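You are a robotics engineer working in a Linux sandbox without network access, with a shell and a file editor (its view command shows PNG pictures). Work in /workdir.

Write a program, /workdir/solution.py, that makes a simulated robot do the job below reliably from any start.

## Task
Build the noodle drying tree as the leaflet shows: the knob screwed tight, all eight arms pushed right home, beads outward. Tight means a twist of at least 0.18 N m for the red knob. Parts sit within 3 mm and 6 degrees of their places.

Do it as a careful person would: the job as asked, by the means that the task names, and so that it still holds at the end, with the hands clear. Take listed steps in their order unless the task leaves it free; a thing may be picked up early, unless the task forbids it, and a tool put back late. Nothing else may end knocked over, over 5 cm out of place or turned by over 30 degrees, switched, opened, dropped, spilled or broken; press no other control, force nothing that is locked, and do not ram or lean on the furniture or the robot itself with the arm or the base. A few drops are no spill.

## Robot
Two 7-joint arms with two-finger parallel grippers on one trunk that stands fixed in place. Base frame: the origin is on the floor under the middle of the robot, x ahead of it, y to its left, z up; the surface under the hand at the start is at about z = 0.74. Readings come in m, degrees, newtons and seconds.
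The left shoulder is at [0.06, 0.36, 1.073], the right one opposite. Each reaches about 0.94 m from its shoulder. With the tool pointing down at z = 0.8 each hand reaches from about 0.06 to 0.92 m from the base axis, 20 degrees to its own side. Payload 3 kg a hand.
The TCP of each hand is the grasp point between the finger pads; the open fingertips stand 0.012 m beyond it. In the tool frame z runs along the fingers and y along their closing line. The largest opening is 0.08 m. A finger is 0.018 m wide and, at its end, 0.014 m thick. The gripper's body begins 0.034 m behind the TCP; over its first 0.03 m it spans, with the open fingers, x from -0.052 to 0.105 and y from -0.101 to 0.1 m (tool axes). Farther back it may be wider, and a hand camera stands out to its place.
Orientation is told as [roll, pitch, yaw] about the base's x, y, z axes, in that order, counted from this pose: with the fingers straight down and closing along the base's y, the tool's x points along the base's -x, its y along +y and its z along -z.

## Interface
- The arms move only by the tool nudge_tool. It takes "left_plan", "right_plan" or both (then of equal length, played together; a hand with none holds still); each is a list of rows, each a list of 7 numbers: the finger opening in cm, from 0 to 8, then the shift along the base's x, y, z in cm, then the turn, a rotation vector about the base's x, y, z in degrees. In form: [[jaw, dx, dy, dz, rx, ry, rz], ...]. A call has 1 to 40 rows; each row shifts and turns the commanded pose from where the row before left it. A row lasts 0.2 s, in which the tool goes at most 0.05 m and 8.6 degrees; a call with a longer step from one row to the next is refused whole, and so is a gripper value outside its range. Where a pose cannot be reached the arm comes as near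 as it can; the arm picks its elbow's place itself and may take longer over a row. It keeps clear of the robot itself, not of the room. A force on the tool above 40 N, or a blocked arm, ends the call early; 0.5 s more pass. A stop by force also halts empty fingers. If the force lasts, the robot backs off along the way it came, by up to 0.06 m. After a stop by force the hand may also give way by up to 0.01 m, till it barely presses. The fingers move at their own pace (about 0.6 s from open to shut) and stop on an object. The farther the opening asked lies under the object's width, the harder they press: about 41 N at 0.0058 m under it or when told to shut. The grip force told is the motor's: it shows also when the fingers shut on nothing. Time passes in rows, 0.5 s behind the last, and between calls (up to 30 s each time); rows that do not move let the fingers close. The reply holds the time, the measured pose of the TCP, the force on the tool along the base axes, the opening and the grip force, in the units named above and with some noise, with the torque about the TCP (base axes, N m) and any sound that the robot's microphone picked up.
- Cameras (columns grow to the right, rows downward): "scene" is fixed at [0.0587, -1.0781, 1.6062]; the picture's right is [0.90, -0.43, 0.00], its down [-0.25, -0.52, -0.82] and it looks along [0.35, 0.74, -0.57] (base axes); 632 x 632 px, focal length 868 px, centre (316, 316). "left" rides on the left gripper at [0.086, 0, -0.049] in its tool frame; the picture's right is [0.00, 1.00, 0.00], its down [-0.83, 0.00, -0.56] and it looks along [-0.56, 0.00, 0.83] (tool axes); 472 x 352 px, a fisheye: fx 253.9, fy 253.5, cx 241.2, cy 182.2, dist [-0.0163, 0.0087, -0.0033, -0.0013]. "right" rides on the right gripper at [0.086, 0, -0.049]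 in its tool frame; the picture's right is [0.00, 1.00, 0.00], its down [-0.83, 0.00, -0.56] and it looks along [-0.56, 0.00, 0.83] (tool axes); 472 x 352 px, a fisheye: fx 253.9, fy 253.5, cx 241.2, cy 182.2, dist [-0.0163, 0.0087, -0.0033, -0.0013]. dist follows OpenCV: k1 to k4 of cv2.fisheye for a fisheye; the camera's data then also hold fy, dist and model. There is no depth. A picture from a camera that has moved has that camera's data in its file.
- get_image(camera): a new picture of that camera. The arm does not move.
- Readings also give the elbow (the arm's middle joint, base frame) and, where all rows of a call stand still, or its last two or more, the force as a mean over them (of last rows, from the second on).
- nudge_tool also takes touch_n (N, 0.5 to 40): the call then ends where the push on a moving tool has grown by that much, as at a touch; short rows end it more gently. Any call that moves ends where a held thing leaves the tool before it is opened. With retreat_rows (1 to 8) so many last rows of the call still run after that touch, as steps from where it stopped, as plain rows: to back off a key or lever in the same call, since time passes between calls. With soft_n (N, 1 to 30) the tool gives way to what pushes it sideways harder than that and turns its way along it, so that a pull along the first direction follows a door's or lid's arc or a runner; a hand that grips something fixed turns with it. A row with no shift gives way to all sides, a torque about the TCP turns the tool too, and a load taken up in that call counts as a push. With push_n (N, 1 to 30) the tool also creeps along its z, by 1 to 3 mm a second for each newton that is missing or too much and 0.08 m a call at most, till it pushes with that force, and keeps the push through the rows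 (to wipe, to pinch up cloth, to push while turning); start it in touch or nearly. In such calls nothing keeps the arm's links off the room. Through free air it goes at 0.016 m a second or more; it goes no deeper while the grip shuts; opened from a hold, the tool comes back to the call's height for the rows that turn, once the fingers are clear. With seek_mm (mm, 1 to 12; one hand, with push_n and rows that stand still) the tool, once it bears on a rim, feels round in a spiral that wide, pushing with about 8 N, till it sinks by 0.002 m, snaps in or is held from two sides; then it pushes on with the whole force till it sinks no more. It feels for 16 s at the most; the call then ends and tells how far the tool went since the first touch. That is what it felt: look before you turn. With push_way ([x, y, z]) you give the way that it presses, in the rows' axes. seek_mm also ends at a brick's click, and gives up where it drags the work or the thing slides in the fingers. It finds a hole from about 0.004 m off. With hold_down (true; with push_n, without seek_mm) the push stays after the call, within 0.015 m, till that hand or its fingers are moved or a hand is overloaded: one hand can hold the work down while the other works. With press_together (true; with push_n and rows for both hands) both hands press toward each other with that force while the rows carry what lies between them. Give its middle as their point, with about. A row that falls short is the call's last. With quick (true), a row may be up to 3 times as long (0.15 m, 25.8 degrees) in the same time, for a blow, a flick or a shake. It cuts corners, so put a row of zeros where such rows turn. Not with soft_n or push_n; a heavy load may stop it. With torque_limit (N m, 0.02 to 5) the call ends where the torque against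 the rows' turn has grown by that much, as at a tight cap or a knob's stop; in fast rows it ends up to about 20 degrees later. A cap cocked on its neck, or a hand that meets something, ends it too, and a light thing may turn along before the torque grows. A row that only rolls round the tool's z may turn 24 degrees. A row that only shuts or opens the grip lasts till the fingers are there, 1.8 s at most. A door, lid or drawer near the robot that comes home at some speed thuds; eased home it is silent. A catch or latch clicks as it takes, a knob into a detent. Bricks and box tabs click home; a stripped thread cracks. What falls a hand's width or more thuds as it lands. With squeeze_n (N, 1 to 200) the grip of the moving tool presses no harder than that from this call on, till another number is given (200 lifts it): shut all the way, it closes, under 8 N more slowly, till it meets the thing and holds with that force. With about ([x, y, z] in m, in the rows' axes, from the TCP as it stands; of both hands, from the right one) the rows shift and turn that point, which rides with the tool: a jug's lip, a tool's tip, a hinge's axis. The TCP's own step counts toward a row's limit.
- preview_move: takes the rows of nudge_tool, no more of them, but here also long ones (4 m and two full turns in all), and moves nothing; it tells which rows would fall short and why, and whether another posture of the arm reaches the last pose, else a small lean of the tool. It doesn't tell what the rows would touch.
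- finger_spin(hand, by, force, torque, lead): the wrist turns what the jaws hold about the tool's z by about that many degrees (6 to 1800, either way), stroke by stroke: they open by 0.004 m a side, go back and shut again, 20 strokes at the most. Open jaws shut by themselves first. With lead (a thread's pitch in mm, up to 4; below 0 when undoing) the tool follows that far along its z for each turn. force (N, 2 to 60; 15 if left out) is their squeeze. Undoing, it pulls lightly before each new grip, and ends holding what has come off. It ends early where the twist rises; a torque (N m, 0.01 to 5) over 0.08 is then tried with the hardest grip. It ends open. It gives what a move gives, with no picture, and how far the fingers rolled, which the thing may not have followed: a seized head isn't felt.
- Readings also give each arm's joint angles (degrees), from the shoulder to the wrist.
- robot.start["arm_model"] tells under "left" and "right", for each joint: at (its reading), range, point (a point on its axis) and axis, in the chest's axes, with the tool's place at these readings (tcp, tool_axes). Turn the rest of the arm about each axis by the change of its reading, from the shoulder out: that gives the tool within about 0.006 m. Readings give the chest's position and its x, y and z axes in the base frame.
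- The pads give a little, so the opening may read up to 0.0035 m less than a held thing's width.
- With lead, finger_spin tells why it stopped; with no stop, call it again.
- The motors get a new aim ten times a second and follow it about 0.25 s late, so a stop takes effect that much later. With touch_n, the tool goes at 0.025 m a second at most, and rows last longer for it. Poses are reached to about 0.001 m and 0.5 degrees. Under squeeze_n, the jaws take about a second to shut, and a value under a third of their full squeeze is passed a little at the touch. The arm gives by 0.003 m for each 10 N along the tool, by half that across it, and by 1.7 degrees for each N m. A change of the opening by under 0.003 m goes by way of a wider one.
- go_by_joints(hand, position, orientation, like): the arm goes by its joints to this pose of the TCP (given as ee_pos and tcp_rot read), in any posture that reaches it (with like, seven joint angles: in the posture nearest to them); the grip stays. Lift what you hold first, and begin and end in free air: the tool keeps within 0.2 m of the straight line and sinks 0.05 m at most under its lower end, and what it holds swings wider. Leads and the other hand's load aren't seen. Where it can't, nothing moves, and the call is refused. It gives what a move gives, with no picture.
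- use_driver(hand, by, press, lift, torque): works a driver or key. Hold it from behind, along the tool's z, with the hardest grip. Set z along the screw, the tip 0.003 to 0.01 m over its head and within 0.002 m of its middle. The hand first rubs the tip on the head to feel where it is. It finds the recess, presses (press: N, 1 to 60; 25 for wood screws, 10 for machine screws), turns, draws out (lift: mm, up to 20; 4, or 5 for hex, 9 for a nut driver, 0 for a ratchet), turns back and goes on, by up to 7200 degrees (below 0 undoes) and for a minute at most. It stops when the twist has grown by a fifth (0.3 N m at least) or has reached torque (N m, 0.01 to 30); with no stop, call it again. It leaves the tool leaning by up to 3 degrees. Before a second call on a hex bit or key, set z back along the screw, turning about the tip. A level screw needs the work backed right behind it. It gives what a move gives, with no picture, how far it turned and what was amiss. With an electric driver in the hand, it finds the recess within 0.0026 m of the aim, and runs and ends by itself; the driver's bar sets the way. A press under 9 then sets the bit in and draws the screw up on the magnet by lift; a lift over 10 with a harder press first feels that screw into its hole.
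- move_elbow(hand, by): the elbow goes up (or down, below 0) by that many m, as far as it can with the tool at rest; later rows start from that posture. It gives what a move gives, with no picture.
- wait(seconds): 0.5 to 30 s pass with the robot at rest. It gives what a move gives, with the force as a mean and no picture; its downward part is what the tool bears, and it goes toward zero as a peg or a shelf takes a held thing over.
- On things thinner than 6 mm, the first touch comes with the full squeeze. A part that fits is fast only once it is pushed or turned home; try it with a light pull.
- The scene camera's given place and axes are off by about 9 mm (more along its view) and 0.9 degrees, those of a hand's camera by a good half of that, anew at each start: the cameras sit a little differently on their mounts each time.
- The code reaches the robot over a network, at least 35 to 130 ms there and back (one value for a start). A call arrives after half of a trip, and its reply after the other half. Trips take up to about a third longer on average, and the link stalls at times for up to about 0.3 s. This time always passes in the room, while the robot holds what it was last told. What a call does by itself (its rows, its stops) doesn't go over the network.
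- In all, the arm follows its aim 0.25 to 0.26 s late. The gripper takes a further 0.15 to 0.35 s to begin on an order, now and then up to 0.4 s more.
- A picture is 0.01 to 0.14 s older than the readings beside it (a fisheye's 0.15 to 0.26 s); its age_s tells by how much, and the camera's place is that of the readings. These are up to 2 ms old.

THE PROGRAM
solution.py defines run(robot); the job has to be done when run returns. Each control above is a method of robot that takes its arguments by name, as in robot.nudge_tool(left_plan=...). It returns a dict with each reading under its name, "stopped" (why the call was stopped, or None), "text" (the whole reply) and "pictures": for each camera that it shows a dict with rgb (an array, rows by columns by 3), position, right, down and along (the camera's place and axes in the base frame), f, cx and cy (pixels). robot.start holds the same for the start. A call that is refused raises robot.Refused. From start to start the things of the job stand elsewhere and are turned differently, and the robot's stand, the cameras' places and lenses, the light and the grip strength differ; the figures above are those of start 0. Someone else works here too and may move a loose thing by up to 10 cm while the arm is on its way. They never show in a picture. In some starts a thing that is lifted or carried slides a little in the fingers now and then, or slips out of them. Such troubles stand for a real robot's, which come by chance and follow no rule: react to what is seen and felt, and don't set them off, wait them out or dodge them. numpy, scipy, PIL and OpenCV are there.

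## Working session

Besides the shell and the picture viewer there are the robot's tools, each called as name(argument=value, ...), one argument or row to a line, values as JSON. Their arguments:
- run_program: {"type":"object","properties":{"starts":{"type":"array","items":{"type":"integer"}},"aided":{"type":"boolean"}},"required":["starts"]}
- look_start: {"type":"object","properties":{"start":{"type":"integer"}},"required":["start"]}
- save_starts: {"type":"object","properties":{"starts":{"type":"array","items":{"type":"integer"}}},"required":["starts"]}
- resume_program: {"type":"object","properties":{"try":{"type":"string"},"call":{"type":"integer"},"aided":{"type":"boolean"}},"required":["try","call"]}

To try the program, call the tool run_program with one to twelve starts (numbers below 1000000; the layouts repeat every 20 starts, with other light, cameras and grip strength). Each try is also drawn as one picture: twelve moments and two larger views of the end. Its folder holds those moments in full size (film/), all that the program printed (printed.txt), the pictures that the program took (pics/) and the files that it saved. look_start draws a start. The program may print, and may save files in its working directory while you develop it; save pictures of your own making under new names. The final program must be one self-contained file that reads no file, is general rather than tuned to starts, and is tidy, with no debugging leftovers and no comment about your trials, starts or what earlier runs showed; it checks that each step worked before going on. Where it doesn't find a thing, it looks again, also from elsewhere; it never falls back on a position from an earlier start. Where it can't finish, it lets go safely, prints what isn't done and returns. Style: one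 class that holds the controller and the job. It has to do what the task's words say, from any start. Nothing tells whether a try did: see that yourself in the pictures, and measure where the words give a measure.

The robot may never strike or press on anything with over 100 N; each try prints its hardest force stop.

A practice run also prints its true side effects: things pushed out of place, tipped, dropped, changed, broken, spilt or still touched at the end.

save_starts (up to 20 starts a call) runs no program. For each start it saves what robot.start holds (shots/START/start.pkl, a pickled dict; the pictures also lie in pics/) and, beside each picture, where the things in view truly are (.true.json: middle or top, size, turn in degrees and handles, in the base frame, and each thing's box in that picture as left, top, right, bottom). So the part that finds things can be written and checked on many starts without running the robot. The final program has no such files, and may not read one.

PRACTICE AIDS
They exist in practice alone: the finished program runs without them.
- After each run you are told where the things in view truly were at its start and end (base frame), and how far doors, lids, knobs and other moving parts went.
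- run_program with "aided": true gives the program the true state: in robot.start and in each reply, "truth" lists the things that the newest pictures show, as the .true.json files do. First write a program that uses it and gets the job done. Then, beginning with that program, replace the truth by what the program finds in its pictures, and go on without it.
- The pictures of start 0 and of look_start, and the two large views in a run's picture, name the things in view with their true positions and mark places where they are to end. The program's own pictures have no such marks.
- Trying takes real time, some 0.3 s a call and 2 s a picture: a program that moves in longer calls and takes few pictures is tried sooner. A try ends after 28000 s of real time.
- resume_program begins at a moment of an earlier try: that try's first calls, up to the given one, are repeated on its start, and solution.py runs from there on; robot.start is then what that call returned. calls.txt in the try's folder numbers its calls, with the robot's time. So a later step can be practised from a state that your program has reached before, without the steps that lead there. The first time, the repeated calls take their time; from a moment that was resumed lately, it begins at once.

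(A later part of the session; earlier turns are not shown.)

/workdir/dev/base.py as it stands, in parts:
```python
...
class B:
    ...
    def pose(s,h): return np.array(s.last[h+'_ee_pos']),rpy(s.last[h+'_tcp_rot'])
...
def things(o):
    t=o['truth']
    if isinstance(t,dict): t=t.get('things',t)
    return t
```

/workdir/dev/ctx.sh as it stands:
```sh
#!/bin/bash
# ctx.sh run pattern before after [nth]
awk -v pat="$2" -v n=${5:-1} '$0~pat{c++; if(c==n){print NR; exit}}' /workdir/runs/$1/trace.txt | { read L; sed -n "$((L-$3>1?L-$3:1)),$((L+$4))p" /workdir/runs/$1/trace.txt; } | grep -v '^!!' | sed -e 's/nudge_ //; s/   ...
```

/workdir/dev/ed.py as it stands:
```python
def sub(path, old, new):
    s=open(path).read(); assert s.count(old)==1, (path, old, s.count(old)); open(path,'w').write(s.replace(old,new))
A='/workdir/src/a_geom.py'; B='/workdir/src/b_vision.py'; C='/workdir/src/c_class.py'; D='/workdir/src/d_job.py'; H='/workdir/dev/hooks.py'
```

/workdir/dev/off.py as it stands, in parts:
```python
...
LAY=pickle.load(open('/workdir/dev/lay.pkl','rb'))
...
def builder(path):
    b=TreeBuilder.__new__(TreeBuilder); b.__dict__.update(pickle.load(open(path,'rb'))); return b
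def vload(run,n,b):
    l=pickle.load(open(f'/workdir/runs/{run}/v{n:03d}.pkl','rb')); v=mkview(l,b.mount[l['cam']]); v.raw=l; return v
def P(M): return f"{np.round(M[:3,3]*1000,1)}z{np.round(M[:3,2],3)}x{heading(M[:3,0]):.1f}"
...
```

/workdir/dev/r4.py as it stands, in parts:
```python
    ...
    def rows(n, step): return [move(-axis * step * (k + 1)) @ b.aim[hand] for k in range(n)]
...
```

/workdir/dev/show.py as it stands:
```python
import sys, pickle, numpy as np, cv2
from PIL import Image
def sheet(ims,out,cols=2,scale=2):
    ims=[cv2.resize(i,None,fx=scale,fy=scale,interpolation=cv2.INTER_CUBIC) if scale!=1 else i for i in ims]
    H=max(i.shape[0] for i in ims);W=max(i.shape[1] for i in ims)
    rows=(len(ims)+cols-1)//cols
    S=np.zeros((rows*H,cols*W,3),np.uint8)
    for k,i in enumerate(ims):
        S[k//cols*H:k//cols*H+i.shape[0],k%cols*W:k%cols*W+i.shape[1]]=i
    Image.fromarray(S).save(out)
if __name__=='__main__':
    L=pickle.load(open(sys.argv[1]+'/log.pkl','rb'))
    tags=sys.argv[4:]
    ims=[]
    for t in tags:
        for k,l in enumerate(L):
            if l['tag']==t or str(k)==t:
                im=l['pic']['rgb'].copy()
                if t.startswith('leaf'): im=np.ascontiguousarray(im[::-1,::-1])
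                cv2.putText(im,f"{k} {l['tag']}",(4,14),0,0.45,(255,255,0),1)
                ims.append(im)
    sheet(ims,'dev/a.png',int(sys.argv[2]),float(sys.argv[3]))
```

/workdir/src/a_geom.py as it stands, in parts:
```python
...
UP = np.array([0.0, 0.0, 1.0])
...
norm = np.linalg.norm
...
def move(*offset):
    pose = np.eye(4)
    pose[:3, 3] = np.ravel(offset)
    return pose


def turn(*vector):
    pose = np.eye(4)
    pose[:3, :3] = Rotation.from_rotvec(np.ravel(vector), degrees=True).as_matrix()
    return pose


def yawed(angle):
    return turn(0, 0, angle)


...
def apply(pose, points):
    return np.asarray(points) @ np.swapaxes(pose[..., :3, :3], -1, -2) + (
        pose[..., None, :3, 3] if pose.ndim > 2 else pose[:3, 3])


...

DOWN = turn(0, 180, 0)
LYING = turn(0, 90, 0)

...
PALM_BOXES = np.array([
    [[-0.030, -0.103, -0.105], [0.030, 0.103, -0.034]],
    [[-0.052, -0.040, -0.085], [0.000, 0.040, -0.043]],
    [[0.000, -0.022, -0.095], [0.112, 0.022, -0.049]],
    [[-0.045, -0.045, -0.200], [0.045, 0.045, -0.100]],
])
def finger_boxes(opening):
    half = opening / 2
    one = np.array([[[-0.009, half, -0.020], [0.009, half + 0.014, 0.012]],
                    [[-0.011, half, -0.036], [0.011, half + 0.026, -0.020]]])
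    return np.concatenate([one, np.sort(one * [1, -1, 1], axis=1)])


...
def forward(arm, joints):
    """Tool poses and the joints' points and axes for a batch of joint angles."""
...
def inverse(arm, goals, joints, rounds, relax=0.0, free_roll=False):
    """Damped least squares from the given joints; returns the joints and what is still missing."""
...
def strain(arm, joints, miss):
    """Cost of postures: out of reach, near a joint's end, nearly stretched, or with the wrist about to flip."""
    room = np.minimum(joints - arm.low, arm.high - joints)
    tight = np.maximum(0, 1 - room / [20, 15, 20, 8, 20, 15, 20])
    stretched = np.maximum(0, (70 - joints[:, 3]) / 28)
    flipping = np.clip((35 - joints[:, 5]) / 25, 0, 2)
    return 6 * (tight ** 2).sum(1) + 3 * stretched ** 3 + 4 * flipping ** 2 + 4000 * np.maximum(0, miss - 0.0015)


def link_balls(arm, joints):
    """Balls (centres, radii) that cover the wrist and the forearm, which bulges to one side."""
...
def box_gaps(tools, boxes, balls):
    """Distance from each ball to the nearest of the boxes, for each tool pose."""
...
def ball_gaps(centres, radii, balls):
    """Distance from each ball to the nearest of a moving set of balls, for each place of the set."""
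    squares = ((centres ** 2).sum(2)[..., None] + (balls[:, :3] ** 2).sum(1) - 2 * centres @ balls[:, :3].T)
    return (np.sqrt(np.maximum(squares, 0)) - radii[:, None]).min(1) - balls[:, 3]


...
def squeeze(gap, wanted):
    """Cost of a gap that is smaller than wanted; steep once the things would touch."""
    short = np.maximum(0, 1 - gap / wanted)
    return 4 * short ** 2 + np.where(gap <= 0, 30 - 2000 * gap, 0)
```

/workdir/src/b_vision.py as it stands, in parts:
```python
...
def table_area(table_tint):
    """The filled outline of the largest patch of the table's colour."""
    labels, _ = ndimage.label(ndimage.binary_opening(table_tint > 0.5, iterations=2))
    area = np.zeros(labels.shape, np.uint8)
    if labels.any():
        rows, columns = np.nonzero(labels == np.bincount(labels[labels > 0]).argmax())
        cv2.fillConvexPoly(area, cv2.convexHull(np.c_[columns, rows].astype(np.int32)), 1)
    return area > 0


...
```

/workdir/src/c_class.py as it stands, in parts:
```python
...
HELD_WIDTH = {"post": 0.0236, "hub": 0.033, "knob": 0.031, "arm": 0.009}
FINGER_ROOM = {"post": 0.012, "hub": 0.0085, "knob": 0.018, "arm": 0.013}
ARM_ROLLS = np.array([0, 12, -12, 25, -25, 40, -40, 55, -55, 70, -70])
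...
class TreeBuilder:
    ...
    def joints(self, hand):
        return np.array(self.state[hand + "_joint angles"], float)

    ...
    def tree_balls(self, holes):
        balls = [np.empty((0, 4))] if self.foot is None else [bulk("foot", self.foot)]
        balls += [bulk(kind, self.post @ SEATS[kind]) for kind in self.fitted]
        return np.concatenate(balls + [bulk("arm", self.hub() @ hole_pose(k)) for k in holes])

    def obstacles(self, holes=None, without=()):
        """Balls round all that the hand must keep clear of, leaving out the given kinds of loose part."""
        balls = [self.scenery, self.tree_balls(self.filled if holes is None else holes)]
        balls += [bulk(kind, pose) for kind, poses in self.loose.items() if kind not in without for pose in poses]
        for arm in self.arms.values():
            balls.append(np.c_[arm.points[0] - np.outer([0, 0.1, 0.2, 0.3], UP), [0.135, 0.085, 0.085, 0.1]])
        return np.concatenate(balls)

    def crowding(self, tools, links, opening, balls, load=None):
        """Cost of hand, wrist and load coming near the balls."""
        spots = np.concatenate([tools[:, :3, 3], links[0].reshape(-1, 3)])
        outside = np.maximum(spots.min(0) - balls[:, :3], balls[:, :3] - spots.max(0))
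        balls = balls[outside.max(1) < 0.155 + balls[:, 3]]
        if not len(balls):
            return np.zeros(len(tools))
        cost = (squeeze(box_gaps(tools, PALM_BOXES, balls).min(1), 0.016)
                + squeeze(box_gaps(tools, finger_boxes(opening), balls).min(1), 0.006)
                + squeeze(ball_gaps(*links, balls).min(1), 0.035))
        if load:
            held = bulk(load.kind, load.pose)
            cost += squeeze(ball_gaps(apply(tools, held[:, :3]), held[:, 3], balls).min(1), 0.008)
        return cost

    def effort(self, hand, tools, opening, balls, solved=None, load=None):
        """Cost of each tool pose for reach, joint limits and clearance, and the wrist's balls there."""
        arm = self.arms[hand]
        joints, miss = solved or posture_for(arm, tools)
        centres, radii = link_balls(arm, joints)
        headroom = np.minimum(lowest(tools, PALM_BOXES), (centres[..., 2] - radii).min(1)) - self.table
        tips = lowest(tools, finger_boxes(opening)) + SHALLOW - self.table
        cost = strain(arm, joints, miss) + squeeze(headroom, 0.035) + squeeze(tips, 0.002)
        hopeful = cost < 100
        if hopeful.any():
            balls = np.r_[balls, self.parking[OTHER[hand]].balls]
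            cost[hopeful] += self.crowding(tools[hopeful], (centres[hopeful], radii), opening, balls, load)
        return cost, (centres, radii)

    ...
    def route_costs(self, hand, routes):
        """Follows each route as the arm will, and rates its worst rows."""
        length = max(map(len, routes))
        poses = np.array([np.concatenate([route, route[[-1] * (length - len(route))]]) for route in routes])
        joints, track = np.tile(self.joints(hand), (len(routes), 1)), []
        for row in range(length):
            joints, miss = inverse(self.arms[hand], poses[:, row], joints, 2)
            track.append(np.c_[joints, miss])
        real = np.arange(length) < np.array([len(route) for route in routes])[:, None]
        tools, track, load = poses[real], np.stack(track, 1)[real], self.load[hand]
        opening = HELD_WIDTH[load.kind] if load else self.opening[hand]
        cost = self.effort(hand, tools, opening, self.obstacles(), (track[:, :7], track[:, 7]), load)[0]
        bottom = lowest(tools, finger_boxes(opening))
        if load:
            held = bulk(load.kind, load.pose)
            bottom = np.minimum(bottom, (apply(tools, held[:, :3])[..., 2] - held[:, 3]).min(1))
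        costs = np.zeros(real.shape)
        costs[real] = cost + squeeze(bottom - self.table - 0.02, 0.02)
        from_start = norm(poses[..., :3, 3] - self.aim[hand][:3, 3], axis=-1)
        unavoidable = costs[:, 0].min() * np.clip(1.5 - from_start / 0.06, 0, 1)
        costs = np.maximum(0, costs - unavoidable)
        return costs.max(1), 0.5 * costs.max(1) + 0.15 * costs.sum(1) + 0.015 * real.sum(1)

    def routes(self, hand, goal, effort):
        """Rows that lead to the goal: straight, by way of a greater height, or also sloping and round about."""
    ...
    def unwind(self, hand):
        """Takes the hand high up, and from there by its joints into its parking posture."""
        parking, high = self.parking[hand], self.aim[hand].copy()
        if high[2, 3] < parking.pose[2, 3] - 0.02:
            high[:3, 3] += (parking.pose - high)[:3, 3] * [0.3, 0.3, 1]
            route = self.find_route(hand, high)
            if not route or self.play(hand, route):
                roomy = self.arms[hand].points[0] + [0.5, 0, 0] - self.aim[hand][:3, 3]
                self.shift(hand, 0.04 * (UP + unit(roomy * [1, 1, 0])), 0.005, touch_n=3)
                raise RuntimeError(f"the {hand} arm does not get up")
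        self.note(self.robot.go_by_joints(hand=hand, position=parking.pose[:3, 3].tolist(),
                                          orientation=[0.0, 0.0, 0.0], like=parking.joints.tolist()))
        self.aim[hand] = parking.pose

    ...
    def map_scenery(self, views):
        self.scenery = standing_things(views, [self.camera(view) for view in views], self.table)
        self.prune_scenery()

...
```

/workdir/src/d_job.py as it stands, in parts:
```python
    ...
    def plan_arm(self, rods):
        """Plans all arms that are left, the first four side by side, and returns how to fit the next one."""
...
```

View /workdir/runs/032_start4/film.png

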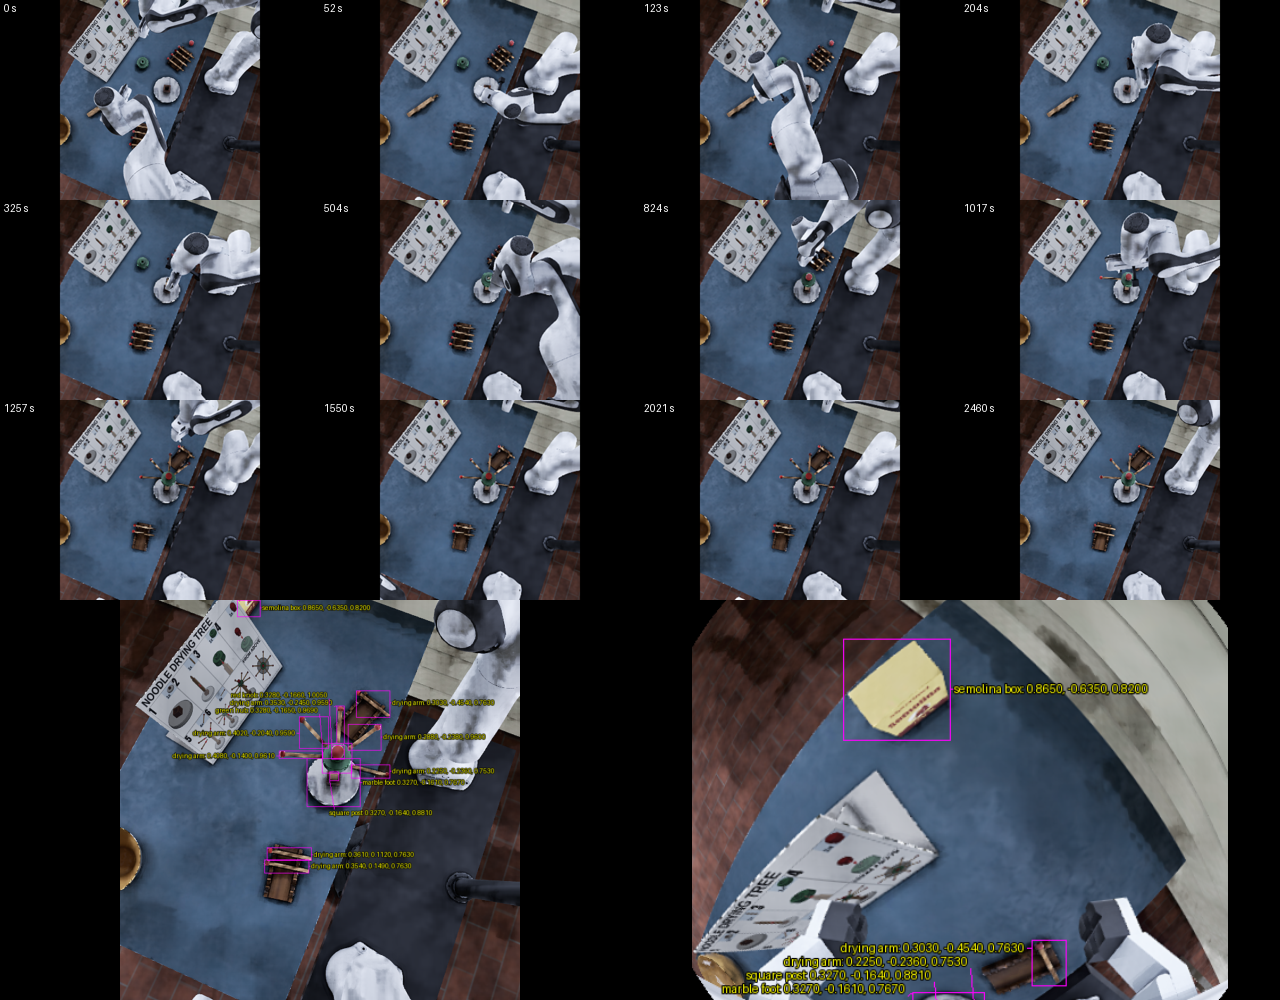

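```bash
cd /workdir; Q=1 W=170 dev/ctx.sh 032_start4 "SETBACK.*held up" 9 0; echo; Q=1 W=170 dev/ctx.sh 032_start4 "SETBACK.*held up" 16 3 2; echo;  Q=1 W=170 dev/ctx.sh 032_start4 "SETBACK.*held up" 6 0 3; echo;  Q=1 W=170 dev/ctx.sh 032_start4 "SETBACK.*held up" 6 0 4;  echo;  Q=1 W=170 dev/ctx.sh 032_start4 "SETBACK.*get up" 10 0 1; cat dev/off.py | head -40
```

```text
 #529 picture 88 left arm [ 6.66 -1.19 57.55] tilt 92 TH [ 326. -161.] 105.0 0:-0.5/2
see_fitted hub True sup 0.80 sh[0.8] sc 0.34 d[-0. 0. -0.01 -0. 0.02 -0. ] hub [ 324.9 -161.4 949.5]z[-0. 0. 1.]x13.7 
see_arm 0 rel [-0.99 0.6 -0.2 ] [0.34 2.36] 
fit_arm DONE arm 1 call 529 
STEP call 529 t974
plan_arm right hole 5 rod 3 grip [-1.3 3.5 81.4]z[ 0.32 -0.88 -0.34]x110.0 roll 70 cost 3.5 
 #531 t981 l n19 p[ 358.3 500.3 1141.6] F[-0.3, 0.2, 0.2] w0.0216 q[ 5 -46 -24 146 -17 79 -8] 
 #533 t984 r n24 p[361.1 -67.6 982.8] F[-0.8, -0.6, -0.1] w0.0226 q[-16 -16 58 140 21 63 20] row 14: the force on the tool passed its limit at 50 N (the readings are from
SETBACK RuntimeError('the right arm was held up on its way: stopped in row 14: the force on the tool passed its limit at 50 N (the readings are from after the stop); the 

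 #716 t1282 r n14 p[ 363.8 -264.6 995.2] F[0.2, 0.2, 0.2] w0.0799 q[ 4 -38 15 165 12 52 -82] {'stops so far': '1, the hardest at 50 N'}
 #717 t1283 wait r n0 p[ 363.8 -264.7 995.4] F[0.6, 0.2, -0.7] w0.0799 q[ 4 -38 15 165 12 52 -82] {'seconds': 0.5} {'stops so far': '1, the hardest at 50 N'}
 #718 picture 121 right TH [ 328. -165.] 106.0 7:0.6/3 0:0.8/2 5:0.2/3 6:0.8/4
 #720 t1286 r n12 p[ 414.6 -232.2 993.9] F[0.2, -0.2, 0.8] w0.0799 q[ 17 -24 3 156 1 48 -146] {'stops so far': '1, the hardest at 50 N'}
 #721 t1287 wait r n0 p[ 414.6 -232.2 993.9] F[0.1, 0.0, 0.1] w0.0799 q[ 17 -24 3 156 1 48 -146] {'seconds': 0.5} {'stops so far': '1, the hardest at 50 N'}
 #722 picture 122 right TH [ 328. -165.] 106.0 7:0.6/3 0:0.8/2 5:0.2/3 6:0.8/4
candidates arm [0.47 0.25] 
route_costs r n5 worst 2.4 cost 3.9 
route_costs r n22 worst 2.4 cost 3.9 
 #724 t1293 r n18 p[ 803. -706.3 904.9] F[-2.0, -0.6, -0.2] w0.0799 q[ -22 50 -4 76 15 30 -200] {'stops so far': '1, the hardest at 50 N'}
 #725 t1294 wait r n0 p[ 802.9 -706. 904.9] F[-0.2, -0.9, -0.4] w0.0799 q[ -22 50 -4 76 15 30 -200] {'seconds': 0.5} {'stops so far': '1, the hardest at 50 N'}
 #726 picture 123 right TH [ 328. -165.] 106.0 7:0.6/3 0:0.8/2 5:0.2/3 6:0.8/4
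route_costs r n10 worst 68.5 cost 104.3 
route_costs r n74 worst 1.9 cost 3.1 
 #728 t1304 r n39 p[ 808.4 -701.5 910.9] F[0.8, -0.2, 0.2] w0.0799 q[ -8 59 -30 60 34 54 -24] row 39: the force on the tool passed its limit at 40 N (the readings are fro
SETBACK RuntimeError('the right arm was held up on its way: stopped in row 39: the force on the tool passed its limit at 40 N (the readings are from after the stop); the 
STEP call 728 t1304
 #730 t1308 r n16 p[ 361.9 -498.4 1140.2] F[-0.3, -0.7, 0.2] w0.0799 q[ 8 -47 -26 146 -19 79 -6] {'stops so far': '2, the hardest at 50 N'}
 #731 t1310 go_by_ r n0 p[ 360. -499.7 1139.6] F[-0.3, -0.8, 0.5] w0.0799 q[-18 -42 -6 146 -4 75 -21] {'stops so far': '2, the hardest at 50 N'}

 #942 t1634 wait r n0 p[ 830. -620.3 910.6] F[-4.0, 0.4, 7.5] w0.08 q[ -5 50 -19 78 29 31 -201] {'seconds': 0.5} {'stops so far': '2, the hardest at 50 N'}
 #943 picture 166 right TH [ 328. -165.] 106.0 7:0.6/3 0:0.8/2 5:0.2/3 6:0.8/4
route_costs r n10 worst 40.9 cost 54.0 
route_costs r n74 worst 1.9 cost 3.0 
 #945 t1643 r n37 p[ 827.5 -632.8 913.6] F[-2.1, 2.1, 2.2] w0.0799 q[ 4 62 -43 62 50 58 -40] row 37: the force on the tool passed its limit at 40 N (the readings are from
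SETBACK RuntimeError('the right arm was held up on its way: stopped in row 37: the force on the tool passed its limit at 40 N (the readings are from after the stop); the 

 #1402 picture 250 right TH [ 328. -165.] 106.0 7:0.6/3 0:0.8/2 5:0.2/3 6:0.8/4
candidates arm [0.54 0.25] 
route_costs r n10 worst 3.9 cost 4.9 
route_costs r n44 worst 1.2 cost 1.4 
 #1404 t2338 r n25 p[ 852. -671.1 915.1] F[-1.5, -0.2, 2.9] w0.08 q[ -14 61 -10 52 -10 49 -132] row 24: the force on the tool passed its limit at 40 N (the readings are f
SETBACK RuntimeError('the right arm was held up on its way: stopped in row 24: the force on the tool passed its limit at 40 N (the readings are from after the stop); the 

 #794 t1399 wait r n0 p[ 414.8 -235. 994.4] F[1.2, -1.2, -0.6] w0.0799 q[ 15 -24 4 156 2 48 -147] {'seconds': 0.5} {'stops so far': '2, the hardest at 50 N'}
 #795 picture 137 right TH [ 328. -165.] 106.0 7:0.6/3 0:0.8/2 5:0.2/3 6:0.8/4
candidates arm [0.25] 
route_costs r n10 worst 2.3 cost 3.0 
route_costs r n44 worst 0.7 cost 1.0 
 #797 t1406 r n25 p[ 856.6 -671. 914.3] F[-0.8, 1.0, 8.8] w0.0799 q[ -13 62 -11 51 -8 48 -132] {'stops so far': '2, the hardest at 50 N'}
 #799 t1409 r n9 p[ 705.2 -619.3 1131. ] F[-0.1, 0.3, 0.3] w0.0799 q[ -7 15 -14 97 -16 50 -131] {'stops so far': '2, the hardest at 50 N'}
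 #800 t1412 r n13 p[ 685.7 -586.8 1170.9] F[0.0, 0.1, -0.1] w0.0799 q[ -4 8 -13 100 -18 55 -128] {'tn': 3} {'stops so far': '2, the hardest at 50 N'}
SETBACK RuntimeError('the right arm does not get up') ['fit_arm', 'locate', 'search', 'pick_out', 'look', 'travel', 'unwind']
import sys,pickle,time,glob
exec(open('/workdir/src/a_geom.py').read()+open('/workdir/src/b_vision.py').read()+open('/workdir/src/c_class.py').read()+''.join(open(f).read() for f in sorted(glob.glob('/workdir/src/d_*.py'))))
sys.path.insert(0,'/workdir/dev')
from show import sheet
np.set_printoptions(linewidth=200,suppress=True,precision=2)
LAY=pickle.load(open('/workdir/dev/lay.pkl','rb'))
def tool(r,h):
    M=move(r[h+'_ee_pos']); M[:3,:3]=Rotation.from_euler('xyz',r[h+'_tcp_rot'],degrees=True).as_matrix(); return M@DOWN
def mkview(l,mount=CAMERA_MOUNT):
    p,h,r=l['pic'],l['cam'],l['read']
    lens=SimpleNamespace(focal=np.array([p['f'],p['fy']]),centre=np.array([p['cx'],p['cy']]),dist=np.array(p['dist']))
    rgb=p['rgb'].astype(np.float32); m=(rgb[...,2]>1.25*rgb[...,0])&(rgb[...,2]>1.08*rgb[...,1])&(rgb.sum(2)>100)
    if m.mean()>.05: rgb=rgb*(TABLE_COLOUR/np.median(rgb[m],0)).astype(np.float32)
    clear=clear_pixels(lens,rgb.shape[:2],mount,r[h+'_grip_width'])
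    return SimpleNamespace(hand=h,tool=tool(r,h),lens=lens,rgb=rgb,tints=tints(rgb),clear=clear,well_clear=cv2.erode(clear,np.ones((19,19))))
def truth(i):
    D=LAY[i]; out={}
    for k,n in dict(foot='marble foot',hub='green hub',knob='red knob').items(): x=D[n][0]; out[k]=[move(*x['centre'][:2],.74)@yawed(x['yaw'])]
    x=D['square post'][0]; out['post']=[move(x['centre'])@yawed(x['yaw']+180)@LYING@move(0,0,-.1155)]
    out['arm']=[move(x['centre'])@yawed(x['yaw']+90)@LYING@move(0,0,-.069) for x in D['drying arm']]
    return out
def overlay(view,items,g=.75):
    im=(255*(np.clip(view.rgb,0,255)/255)**g*(.6+.4*view.clear[...,None])).astype(np.uint8); im=cv2.resize(im,None,fx=2,fy=2,interpolation=cv2.INTER_CUBIC)
    for shape,pose in items:
        for q in outline(shape,pose,view)[1]: cv2.circle(im,tuple(np.round(((q+.5)*2-.5)*8).astype(int).tolist()),7,(255,255,0),-1,cv2.LINE_AA,3)
    return im

def builder(path):
    b=TreeBuilder.__new__(TreeBuilder); b.__dict__.update(pickle.load(open(path,'rb'))); return b
def vload(run,n,b):
    l=pickle.load(open(f'/workdir/runs/{run}/v{n:03d}.pkl','rb')); v=mkview(l,b.mount[l['cam']]); v.raw=l; return v
def P(M): return f"{np.round(M[:3,3]*1000,1)}z{np.round(M[:3,2],3)}x{heading(M[:3,0]):.1f}"
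def F(r): return f"sup {r.support:.2f} sh{r.shares} sc {r.scatter:.2f} d{r.values}"
def crop(im,view,point,half=110):
    q=(project(view.lens,point[None])[0]*2).astype(int); im=np.pad(im,((half,half),(half,half),(0,0))); q=np.clip(q,0,[943,703]); return im[q[1]:q[1]+2*half,q[0]:q[0]+2*half]
```

```bash
cd /workdir; cat > /tmp/a.py <<'E'
exec(open('/workdir/dev/off.py').read())
import matplotlib; matplotlib.use('Agg')
E
python3 -c "import matplotlib" 2>&1; cat > /tmp/a.py <<'E'
exec(open('/workdir/dev/off.py').read())
b=builder('/workdir/runs/032_start4/step0529.pkl'); b.state=pickle.load(open('/workdir/runs/032_start4/step0529.pkl.state','rb'))
b.aim['left']=b.parking['left'].pose
print(b.joints('right'),P(b.aim['right']), b.filled, [P(p) for p in b.loose['arm']])
plan=b.plan_arm(b.loose['arm']); print(plan.hand,plan.hole,plan.rod,plan.roll)
goal=move(.06*UP)@b.loose['arm'][plan.rod]@yawed(plan.roll)@plan.grip; b.opening['right']=.022
for e in (0,1):
    R=b.routes('right',goal,e); w,c=b.route_costs('right',R); print(e,w,c,[len(r) for r in R])
    k=c.argmin()
    if w[k]<(0.5,2)[e]: break
r=R[k]; j=b.joints('right')[None]; arm=b.arms['right']; tb=b.tree_balls(b.filled)
for i,p in enumerate(r):
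    j,m=inverse(arm,p[None],j,2); L=link_balls(arm,j)
    print(i+1,np.round(p[:3,3]*1000),np.round(p[:3,2],2),np.round(j[0]).astype(int),'palm',np.round(1000*box_gaps(p[None],PALM_BOXES,tb).min()),'fing',np.round(1000*box_gaps(p[None],finger_boxes(.022),tb).min()),'link',np.round(1000*ball_gaps(*L,tb).min()))
j=np.array([[-16,-16,58,140,21,63,20.]]); L=link_balls(arm,j); t,pts,ax=forward(arm,j); print(P(t[0]),'elbow',pts[0,3],'wrist',pts[0,5], [np.round(1000*ball_gaps(L[0][:,[k]],L[1][[k]],tb).min()) for k in range(8)],box_gaps(t,PALM_BOXES,tb).min())
im=np.full((900,700,3),255,np.uint8)
for s in sorted(b.scenery.tolist(),key=lambda s:s[2]):
    v=int(np.clip((s[2]-.74)/.28,0,1)*255); cv2.circle(im,(int(s[0]*500),int(450-s[1]*500)),5,(v,0,255-v),-1)
for n in ('semolina box','mixing basin','leaflet'):
    for x in LAY[4].get(n,[]): cv2.circle(im,(int(x['centre'][0]*500),int(450-x['centre'][1]*500)),9,(0,200,0),2); print(n,x)
cv2.imwrite('/workdir/dev/a.png',im[...,::-1])
E
python3 /tmp/a.py
```

```text
Traceback (most recent call last):
  File "<string>", line 1, in <module>
    import matplotlib
ModuleNotFoundError: No module named 'matplotlib'
[-32.6 -42.3   5.8 146.2   4.1  75.8 -29.3] [ 360. -500. 1140.]z[ 0.  0. -1.]x180.0 {0} ['[ 260.3 -358.7  762.2]z[ 0.95 -0.3   0.  ]x-17.6', '[ 248.6 -395.2  762.2]z[ 0.95 -0.3   0.  ]x-18.8', '[ 237.6 -429.8  762.2]z[ 0.95 -0.31  0.  ]x-18.2', '[278.8 172.5 762.2]z[0.98 0.19 0.  ]x6.9', '[271.  211.6 762.2]z[0.98 0.19 0.  ]x19.3', '[286.3 135.1 762.2]z[ 0.98  0.19 -0.  ]x-169.0', '[293.5  98.  762.2]z[ 0.98  0.19 -0.  ]x-171.4']
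right 5 3 70
0 [125.82] [83.9] [20]
1 [ 1.17  5.88 19.1  19.21 30.92] [ 1.24  4.2  12.82 13.1  22.61] [23, 25, 27, 29, 34]
1 [ 360. -464. 1126.] [-0.02 -0.   -1.  ] [-30 -44   9 149   6  76 -26] palm 236.0 fing 282.0 link 347.0
2 [ 360. -428. 1112.] [-0.04 -0.   -1.  ] [-28 -46  13 152   9  76 -23] palm 199.0 fing 243.0 link 318.0
3 [ 360. -391. 1097.] [-0.06 -0.   -1.  ] [-25 -47  16 154  11  76 -19] palm 163.0 fing 205.0 link 290.0
4 [ 360. -355. 1083.] [-0.07 -0.   -1.  ] [-23 -47  20 155  14  75 -16] palm 129.0 fing 166.0 link 263.0
5 [ 360. -319. 1069.] [-0.09 -0.   -1.  ] [-20 -46  24 155  17  74 -12] palm 97.0 fing 128.0 link 237.0
6 [ 360. -283. 1055.] [-0.11 -0.01 -0.99] [-18 -44  29 155  20  73  -8] palm 71.0 fing 90.0 link 212.0
7 [ 360. -246. 1040.] [-0.13 -0.01 -0.99] [-16 -42  33 154  23  72  -4] palm 55.0 fing 52.0 link 189.0
8 [ 359. -210. 1026.] [-0.15 -0.01 -0.99] [-14 -38  38 153  25  70  -1] palm 42.0 fing 18.0 link 168.0
9 [ 359. -174. 1012.] [-0.16 -0.02 -0.99] [-14 -34  42 151  27  68   3] palm 29.0 fing 6.0 link 150.0
10 [ 359. -138.  998.] [-0.18 -0.02 -0.98] [-14 -29  48 148  27  65   7] palm 17.0 fing 10.0 link 135.0
11 [ 359. -102.  983.] [-0.2  -0.02 -0.98] [-16 -23  53 145  26  63  12] palm 8.0 fing 7.0 link 122.0
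12 [359. -65. 969.] [-0.22 -0.03 -0.98] [-18 -15  60 141  23  60  18] palm 7.0 fing 36.0 link 105.0
13 [359. -29. 955.] [-0.23 -0.03 -0.97] [-22  -5  67 138  16  56  27] palm 18.0 fing 63.0 link 95.0
14 [359.   7. 941.] [-0.25 -0.04 -0.97] [-22  12  70 133  -2  54  42] palm 35.0 fing 97.0 link 97.0
15 [359.  43. 926.] [-0.27 -0.04 -0.96] [-12  22  64 127 -11  55  51] palm 66.0 fing 133.0 link 108.0
16 [359.  80. 912.] [-0.29 -0.05 -0.96] [ -3  29  59 121 -15  57  55] palm 101.0 fing 170.0 link 110.0
17 [359. 116. 898.] [-0.3  -0.05 -0.95] [  4  36  55 114 -18  59  58] palm 139.0 fing 207.0 link 123.0
18 [359. 152. 884.] [-0.32 -0.06 -0.95] [ 11  42  52 106 -20  61  60] palm 176.0 fing 235.0 link 132.0
19 [359. 188. 870.] [-0.34 -0.07 -0.94] [ 17  48  49  97 -22  64  60] palm 214.0 fing 260.0 link 144.0
20 [359. 188. 870.] [-0.34 -0.07 -0.94] [ 17  48  49  97 -22  64  60] palm 214.0 fing 260.0 link 144.0
21 [359. 188. 848.] [-0.34 -0.07 -0.94] [ 18  50  48  97 -23  62  61] palm 211.0 fing 252.0 link 133.0
22 [359. 188. 826.] [-0.34 -0.07 -0.94] [ 19  52  47  97 -24  60  61] palm 198.0 fing 245.0 link 122.0
23 [359. 188. 826.] [-0.34 -0.07 -0.94] [ 19  52  47  97 -24  60  61] palm 198.0 fing 245.0 link 122.0
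[354.5 -63.  981. ]z[-0.22 -0.07 -0.97]x-172.7 elbow [ 0.04 -0.28  1.39] wrist [ 0.32 -0.09  1.2 ] [np.float64(153.0), np.float64(185.0), np.float64(132.0), np.float64(120.0), np.float64(163.0), np.float64(218.0), np.float64(285.0), np.float64(358.0)] 0.011442448005080222
mixing basin {'name': 'mixing basin', 'centre': [0.835, 0.33, 0.783], 'size': [0.2, 0.19, 0.086], 'yaw': -90.0, 'tilt': 0, 'foot_top_z': [0.74, 0.826]}
leaflet {'name': 'leaflet', 'centre': [0.772, -0.281, 0.873], 'size': [0.42, 0.193, 0.265], 'yaw': -99.0, 'tilt': 0, 'foot_top_z': [0.74, 1.005], 'box': [24, 0, 250, 260]}
```

View /workdir/dev/a.png

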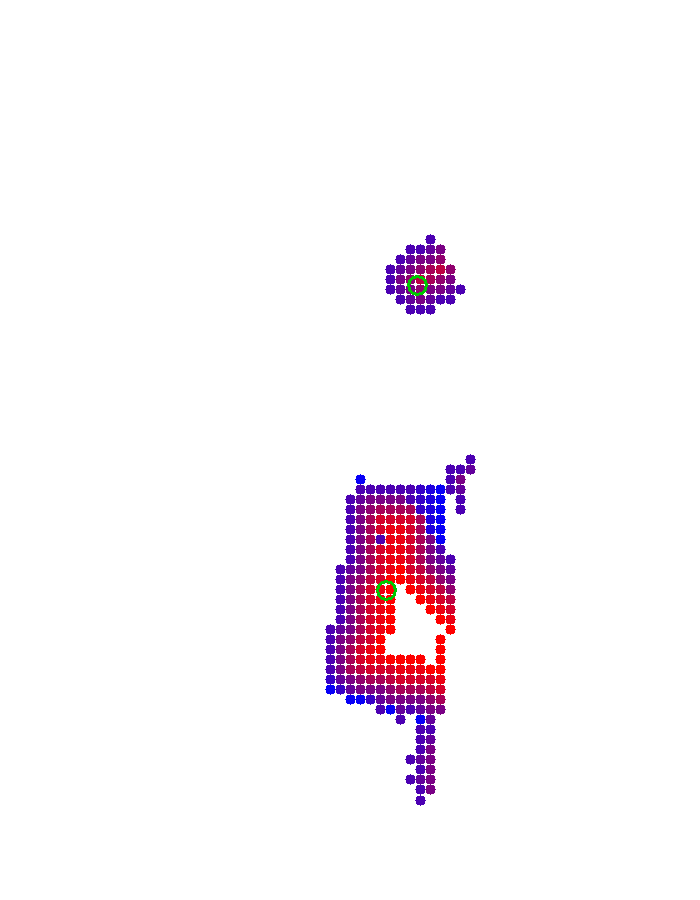

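```bash
cd /workdir; python3 - <<'E'
import pickle
L=pickle.load(open('/workdir/dev/lay.pkl','rb'))
for i in range(20):
    print(i,{n:[(x['centre'],x['size'],x['yaw']) for x in v] for n,v in L[i].items() if n not in ('marble foot','square post','green hub','drying arm','red knob','notched rest','leaflet')})
E
cat dev/vv.py
```

```text
0 {'mixing basin': [([0.835, 0.38, 0.783], [0.2, 0.19, 0.086], -90.0)]}
1 {'mixing basin': [([0.885, 0.38, 0.783], [0.2, 0.19, 0.086], -90.0)]}
2 {'semolina box': [([0.915, -0.43, 0.82], [0.11, 0.06, 0.16], -102.0)]}
3 {'semolina box': [([0.915, -0.43, 0.82], [0.11, 0.06, 0.16], -102.0)]}
4 {'mixing basin': [([0.835, 0.33, 0.783], [0.2, 0.19, 0.086], -90.0)]}
5 {'semolina box': [([0.865, -0.48, 0.82], [0.11, 0.06, 0.16], -102.0)], 'mixing basin': [([0.835, 0.48, 0.783], [0.2, 0.19, 0.086], -90.0)]}
6 {}
7 {}
8 {'mixing basin': [([0.835, 0.48, 0.783], [0.2, 0.19, 0.086], -90.0)], 'semolina box': [([0.865, -0.48, 0.82], [0.11, 0.06, 0.16], -102.0)]}
9 {}
10 {}
11 {}
12 {}
13 {}
14 {'mixing basin': [([0.935, 0.48, 0.783], [0.2, 0.19, 0.086], -90.0)]}
15 {}
16 {}
17 {}
18 {'mixing basin': [([0.835, 0.38, 0.783], [0.2, 0.19, 0.086], -90.0)], 'semolina box': [([0.865, -0.58, 0.82], [0.11, 0.06, 0.16], -102.0)]}
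19 {}
exec(open('/workdir/dev/off.py').read())
# usage: vv.py run nums... : plain pictures
run=sys.argv[1]; ims=[]
for n in map(int,sys.argv[2:]):
    l=pickle.load(open(f'/workdir/runs/{run}/v{n:03d}.pkl','rb')); v=mkview(l); im=overlay(v,[]); cv2.putText(im,str(n),(8,24),0,.8,(0,255,255),2); ims.append(im)
sheet(ims,'dev/a.png',2 if len(ims)<5 else 3,.8 if len(ims)<5 else .55)
```

```bash
cd /workdir; grep -E "^  #2(0[3-9]|1)" runs/032_start17/trace.txt | sed 's/  */ /g' | cut -c1-170 | head -5; echo; W=150 dev/ctx.sh 032_start19 "SETBACK.*no longer" 34 0 | grep -E "refine|picture|candid|choose" | cut -c1-150 | tail -12;  W=150 dev/ctx.sh 032_start19 "SETBACK.*does not sit" 52 0 | grep -E "refine|picture|candid|choose|measure" | cut -c1-150 | tail -12; python3 - <<'E'
import pickle,glob
for n in (56,57,58,66,74,75,84,92,110,125):
    try: l=pickle.load(open(f'/workdir/runs/032_start19/v{n:03d}.pkl','rb'))
    except: continue
    print(n,[ (t['centre'],t['tilt'],t['yaw']) for t in l['truth'] if 'knob' in t['name']])
E
```

```text
 #203 t299 nudge_ r n13 p[ 512.6 -200.5 1067.2] F[-0.8, 0.3, -1.2] w0.0236 q[ 106 -50 -101 124 -146 -33 72] {'touch_n': 3} 
 #204 t301 nudge_ r n13 p[ 515.9 -214.8 1083.2] F[-0.8, -0.3, -0.6] w0.0236 q[ 103 -56 -93 120 -163 -33 90] {'touch_n': 3} {'right hand out of reach, approached as far as
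 #205 t302 nudge_ r n13 p[ 516.9 -217.7 1085.5] F[0.2, -0.3, -1.0] w0.0236 q[ 103 -57 -93 120 -163 -33 90] {'touch_n': 3} {'right hand out of reach, approached as far as 
 #206 t303 nudge_ r n13 p[ 517.3 -219.3 1087.9] F[-0.3, -0.6, -1.1] w0.0236 q[ 102 -56 -92 120 -163 -33 90] {'touch_n': 3} {'right hand out of reach, approached as far as
 #207 t304 nudge_ r n13 p[ 519. -223.5 1093.4] F[-0.6, -0.4, -1.2] w0.0236 q[ 102 -56 -92 120 -163 -33 89] {'touch_n': 3} {'right hand out of reach, approached as far as 

refine knob sup 0.48 sh[0.48] sc 1.06 d[ 1.69 1.42 -0.55 -0.01 -0.01 4.16] [ 763.7 -366.2 762.9]z[-0.63 -0.43 -0.64]x34.1 
refine knob sup 0.57 sh[0.57] sc 0.82 d[-0.06 1.83 -1.44 0.02 -0.01 12.4 ] [ 756.8 -357. 751.1]z[-0.3 -0.95 -0. ]x76.5 
refine knob sup 0.48 sh[0.48] sc 1.05 d[ 0.33 2.22 -1.34 0.04 -0.05 8.62] [ 756.6 -360.6 762.2]z[-0.28 -0.71 -0.64]x68.6 
refine knob sup 0.55 sh[0.55] sc 0.71 d[ 0.85 1.59 -0.97 0.03 -0. -6.99] [ 753.7 -356.3 751.6]z[-0.12 -0.99 -0. ]x81.5 
refine knob sup 0.50 sh[0.5] sc 1.01 d[ 0.64 1.84 -0.65 0.05 0.03 -6.97] [ 753.1 -360. 762.8]z[-0.09 -0.76 -0.64]x83.1 
refine knob sup 0.45 sh[0.45] sc 1.31 d[ 0.76 1.62 -0.72 0.04 0.01 -9.93] [ 745.6 -357.4 751.9]z[ 0.34 -0.94 -0. ]x105.2 
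refine knob sup 0.49 sh[0.49] sc 1.10 d[ 0.22 1.87 -0.9 0.03 0.03 -3.08] [ 745.4 -361.3 762.6]z[ 0.35 -0.68 -0.64]x116.9 
refine knob sup 0.36 sh[0.36] sc 1.62 d[-0.26 1.12 0.75 -0. -0. -2.1 ] [ 736.5 -364.7 753.3]z[ 0.85 -0.53 0. ]x-2.6 
refine knob sup 0.45 sh[0.45] sc 1.35 d[-0.45 1.58 0.33 -0.01 0.02 -6.81] [ 740.2 -365.6 763.8]z[ 0.61 -0.46 -0.64]x143.2 
choose_grip knob right grip [-0. -0. 23.]z[ 0. 0. -1.]x-150.0 seat 0 
 #251 picture 48 right TH [ 515. -116.] -122.0 
refine knob sup 0.26 sh[0.26] sc 1.79 d[ 1.77 0.65 0.01 -0. -0. 0.01] [ 752.2 -374.6 735.6]z[0.04 0.03 1. ]x-0.3 
 #362 picture 72 right TH [ 515. -116.] -122.0 
candidates knob [0.73] 
 #366 picture 73 right TH [ 515. -116.] -122.0 
 #370 picture 74 right TH [ 515. -116.] -122.0 
candidates knob [0.96 0.34] 
refine knob sup 0.82 sh[0.82] sc 0.34 d[-0. -0.01 0.04 -0.45 0.11 0.4 ] [ 751.3 -375.4 735.7]z[0.01 0.04 1. ]x0.3 
choose_grip knob right grip [-0. -0. 23.]z[ 0. 0. -1.]x-105.0 seat -90 
 #374 picture 75 right TH [ 515. -116.] -122.0 
refine knob sup 0.53 sh[0.53] sc 0.77 d[-0.02 -0.09 -0.01 0. 0. 0.05] [ 751.3 -375.5 735.7]z[0.01 0.04 1. ]x0.4 
 #383 picture 76 right red knob in tool [-0.21 0.63 2.1 ] tilt 174 TH [ 515. -116.] -122.0 
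measure_load knob n46 first sup 0.26 sh[0.26] sc inf change [-0. -0. 0.][ 0. 0. -0.]
SETBACK RuntimeError('the knob does not sit in the fingers as it should') ['fit_knob', 'carry_on', 'line_up', '_measure_load', 'measure_load']
56 [([0.752, -0.374, 0.756], 172, -80.0)]
57 [([0.752, -0.374, 0.756], 172, -80.0)]
58 [([0.752, -0.374, 0.756], 172, -80.0)]
66 [([0.752, -0.374, 0.756], 172, -80.0)]
74 [([0.752, -0.374, 0.756], 172, -80.0)]
75 [([0.752, -0.374, 0.756], 172, -80.0)]
84 [([0.751, -0.374, 0.756], 172, -80.0)]
92 [([0.751, -0.374, 0.756], 172, -80.0)]
110 [([0.751, -0.374, 0.756], 172, -80.0)]
125 [([0.515, -0.115, 1.025], 153, -20.0)]
```

```bash
cd /workdir; cp -r src dev/src_031; cat > /tmp/e.py <<'E'
import sys; sys.path.insert(0,'/workdir/dev')
from ed import *
# flipped wrist
sub(A,'''    flipping = np.clip((35 - joints[:, 5]) / 25, 0, 2)
    return 6 * (tight ** 2).sum(1) + 3 * stretched ** 3 + 4 * flipping ** 2 + 4000 * np.maximum(0, miss - 0.0015)
''','''    flipping = 2 * squeeze(joints[:, 5], 35)
    return 6 * (tight ** 2).sum(1) + 3 * stretched ** 3 + flipping + 4000 * np.maximum(0, miss - 0.0015)
''')
sub(A,'''    flipping = 2 * squeeze(joints[:, 5], 35)
''','''    flipping = np.where(joints[:, 5] > 0, 8 * np.maximum(0, 1 - joints[:, 5] / 35) ** 2, 40)
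''')
sub(A,'''DOWN = turn(0, 180, 0)
''','''def with_midpoints(series):
    """Rows of values with the mean of each two neighbours put between them."""
    doubled = np.repeat(series, 2, axis=1)
    return (doubled[:, 1:] + doubled[:, :-1]) / 2


DOWN = turn(0, 180, 0)
''')
sub(C,'''    def crowding(self, tools, links, opening, balls, load=None):
        """Cost of hand, wrist and load coming near the balls."""''','''    def crowding(self, tools, links, opening, balls, load=None, berth=0):
        """Cost of hand, wrist and load coming near the balls; berth asks for a wider gap than the least."""''')
sub(C,"outside.max(1) < 0.155 + balls[:, 3]]","outside.max(1) < 0.155 + np.max(berth) + balls[:, 3]]")
sub(C,'''        cost = (squeeze(box_gaps(tools, PALM_BOXES, balls).min(1), 0.016)
                + squeeze(box_gaps(tools, finger_boxes(opening), balls).min(1), 0.006)
                + squeeze(ball_gaps(*links, balls).min(1), 0.035))''','''        cost = (squeeze(box_gaps(tools, PALM_BOXES, balls).min(1), 0.016 + berth)
                + squeeze(box_gaps(tools, finger_boxes(opening), balls).min(1), 0.006 + berth)
                + squeeze(ball_gaps(*links, balls).min(1), 0.035 + berth / 2))''')
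sub(C,"held[:, 3], balls).min(1), 0.008)","held[:, 3], balls).min(1), 0.008 + berth)")
sub(C,"def effort(self, hand, tools, opening, balls, solved=None, load=None):","def effort(self, hand, tools, opening, balls, solved=None, load=None, berth=0):")
sub(C,'''            cost[hopeful] += self.crowding(tools[hopeful], (centres[hopeful], radii), opening, balls, load)''',
'''            berth = np.broadcast_to(berth, len(tools))[hopeful]
            cost[hopeful] += self.crowding(tools[hopeful], (centres[hopeful], radii), opening, balls, load, berth)''')
sub(C,'''        """Follows each route as the arm will, and rates its worst rows."""''','''        """Follows each route as the arm will and rates its worst spots; away from its ends it needs a wide berth."""''')
sub(C,'''        real = np.arange(length) < np.array([len(route) for route in routes])[:, None]
        tools, track, load = poses[real], np.stack(track, 1)[real], self.load[hand]
        opening = HELD_WIDTH[load.kind] if load else self.opening[hand]
        cost = self.effort(hand, tools, opening, self.obstacles(), (track[:, :7], track[:, 7]), load)[0]
''','''        real = np.arange(2 * length - 1) < np.array([2 * len(route) - 1 for route in routes])[:, None]
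        poses, track, load = with_midpoints(poses), with_midpoints(np.stack(track, 1))[real], self.load[hand]
        from_start, from_goal = (norm((poses - end)[..., :3, 3], axis=-1) for end in (self.aim[hand], poses[0, -1]))
        berth = np.clip(0.3 * np.minimum(from_start, from_goal) - 0.01, 0, 0.045)[real]
        tools, opening = poses[real], HELD_WIDTH[load.kind] if load else self.opening[hand]
        cost = self.effort(hand, tools, opening, self.obstacles(), (track[:, :7], track[:, 7]), load, berth)[0]
''')
sub(C,'''        from_start = norm(poses[..., :3, 3] - self.aim[hand][:3, 3], axis=-1)
''','')
sub(C,"0.5 * costs.max(1) + 0.15 * costs.sum(1) + 0.015 * real.sum(1)","0.5 * costs.max(1) + 0.075 * costs.sum(1) + 0.0075 * real.sum(1)")
sub(C,'''                raise RuntimeError(f"the {hand} arm does not get up")''','''                if self.aim[hand][2, 3] < parking.pose[2, 3] - 0.05:
                    raise RuntimeError(f"the {hand} arm does not get up")''')
sub(C,'FINGER_ROOM = {"post": 0.012, "hub": 0.0085, "knob": 0.018, "arm": 0.013}','FINGER_ROOM = {"post": 0.03, "hub": 0.0085, "knob": 0.03, "arm": 0.013}')
# scenery
sub(B,'''    """The filled outline of the largest patch of the table's colour."""''','''    """The rectangle round the largest patch of the table's colour."""''')
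sub(B,'''        cv2.fillConvexPoly(area, cv2.convexHull(np.c_[columns, rows].astype(np.int32)), 1)''',
'''        corners = cv2.boxPoints(cv2.minAreaRect(np.c_[columns, rows].astype(np.int32)))
        cv2.fillConvexPoly(area, np.round(corners).astype(np.int32), 1)''')
E
python3 /tmp/e.py; cat > dev/sc.py <<'E'
exec(open('/workdir/dev/off.py').read())
ims=[]
for run in sys.argv[1:]:
    b=builder(f'/workdir/runs/{run}/stock.pkl'); V=[vload(run,n,b) for n in range(1,17)]
    old=b.scenery; b.map_scenery(V); things={}
    for v in V:
        for t in v.raw['truth']: things[t['name']]=t
    im=np.full((450,330,3),255,np.uint8)
    for s in sorted(b.scenery.tolist(),key=lambda s:s[2]):
        v=int(np.clip((s[2]-.74)/.28,0,1)*255); cv2.circle(im,(int(s[0]*250),int(225-s[1]*250)),3,(v,0,255-v),-1)
    out=[]
    for n in ('semolina box','mixing basin','leaflet'):
        if n in things:
            x=things[n]; c=apply(move(x['centre'])@yawed(x['yaw']),np.array([[-1,-1,1],[1,-1,1],[1,1,1],[-1,1,1]])*x['size']/2)
            cv2.polylines(im,[np.c_[c[:,0]*250,225-c[:,1]*250].astype(np.int32)],True,(0,200,0),1)
            if n=='semolina box': out=[np.round(1000*(norm(S[:,None,:3]-c,axis=2).min(0)-.015)) for S in (old,b.scenery)]
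    print(run,len(old),len(b.scenery),out); cv2.putText(im,run,(4,14),0,.45,(0,0,0),1); ims.append(im)
sheet(ims,'dev/a.png',4,1)
E
python3 dev/sc.py 032_start4 030_start15 030_start16 030_start17 030_start18 030_start19 027_start6 027_start10
```

```text
032_start4 828 1211 []
030_start15 954 1206 []
030_start16 1066 1180 []
030_start17 971 1364 []
030_start18 915 1075 []
030_start19 938 1101 []
027_start6 817 1172 []
027_start10 916 1525 []
```

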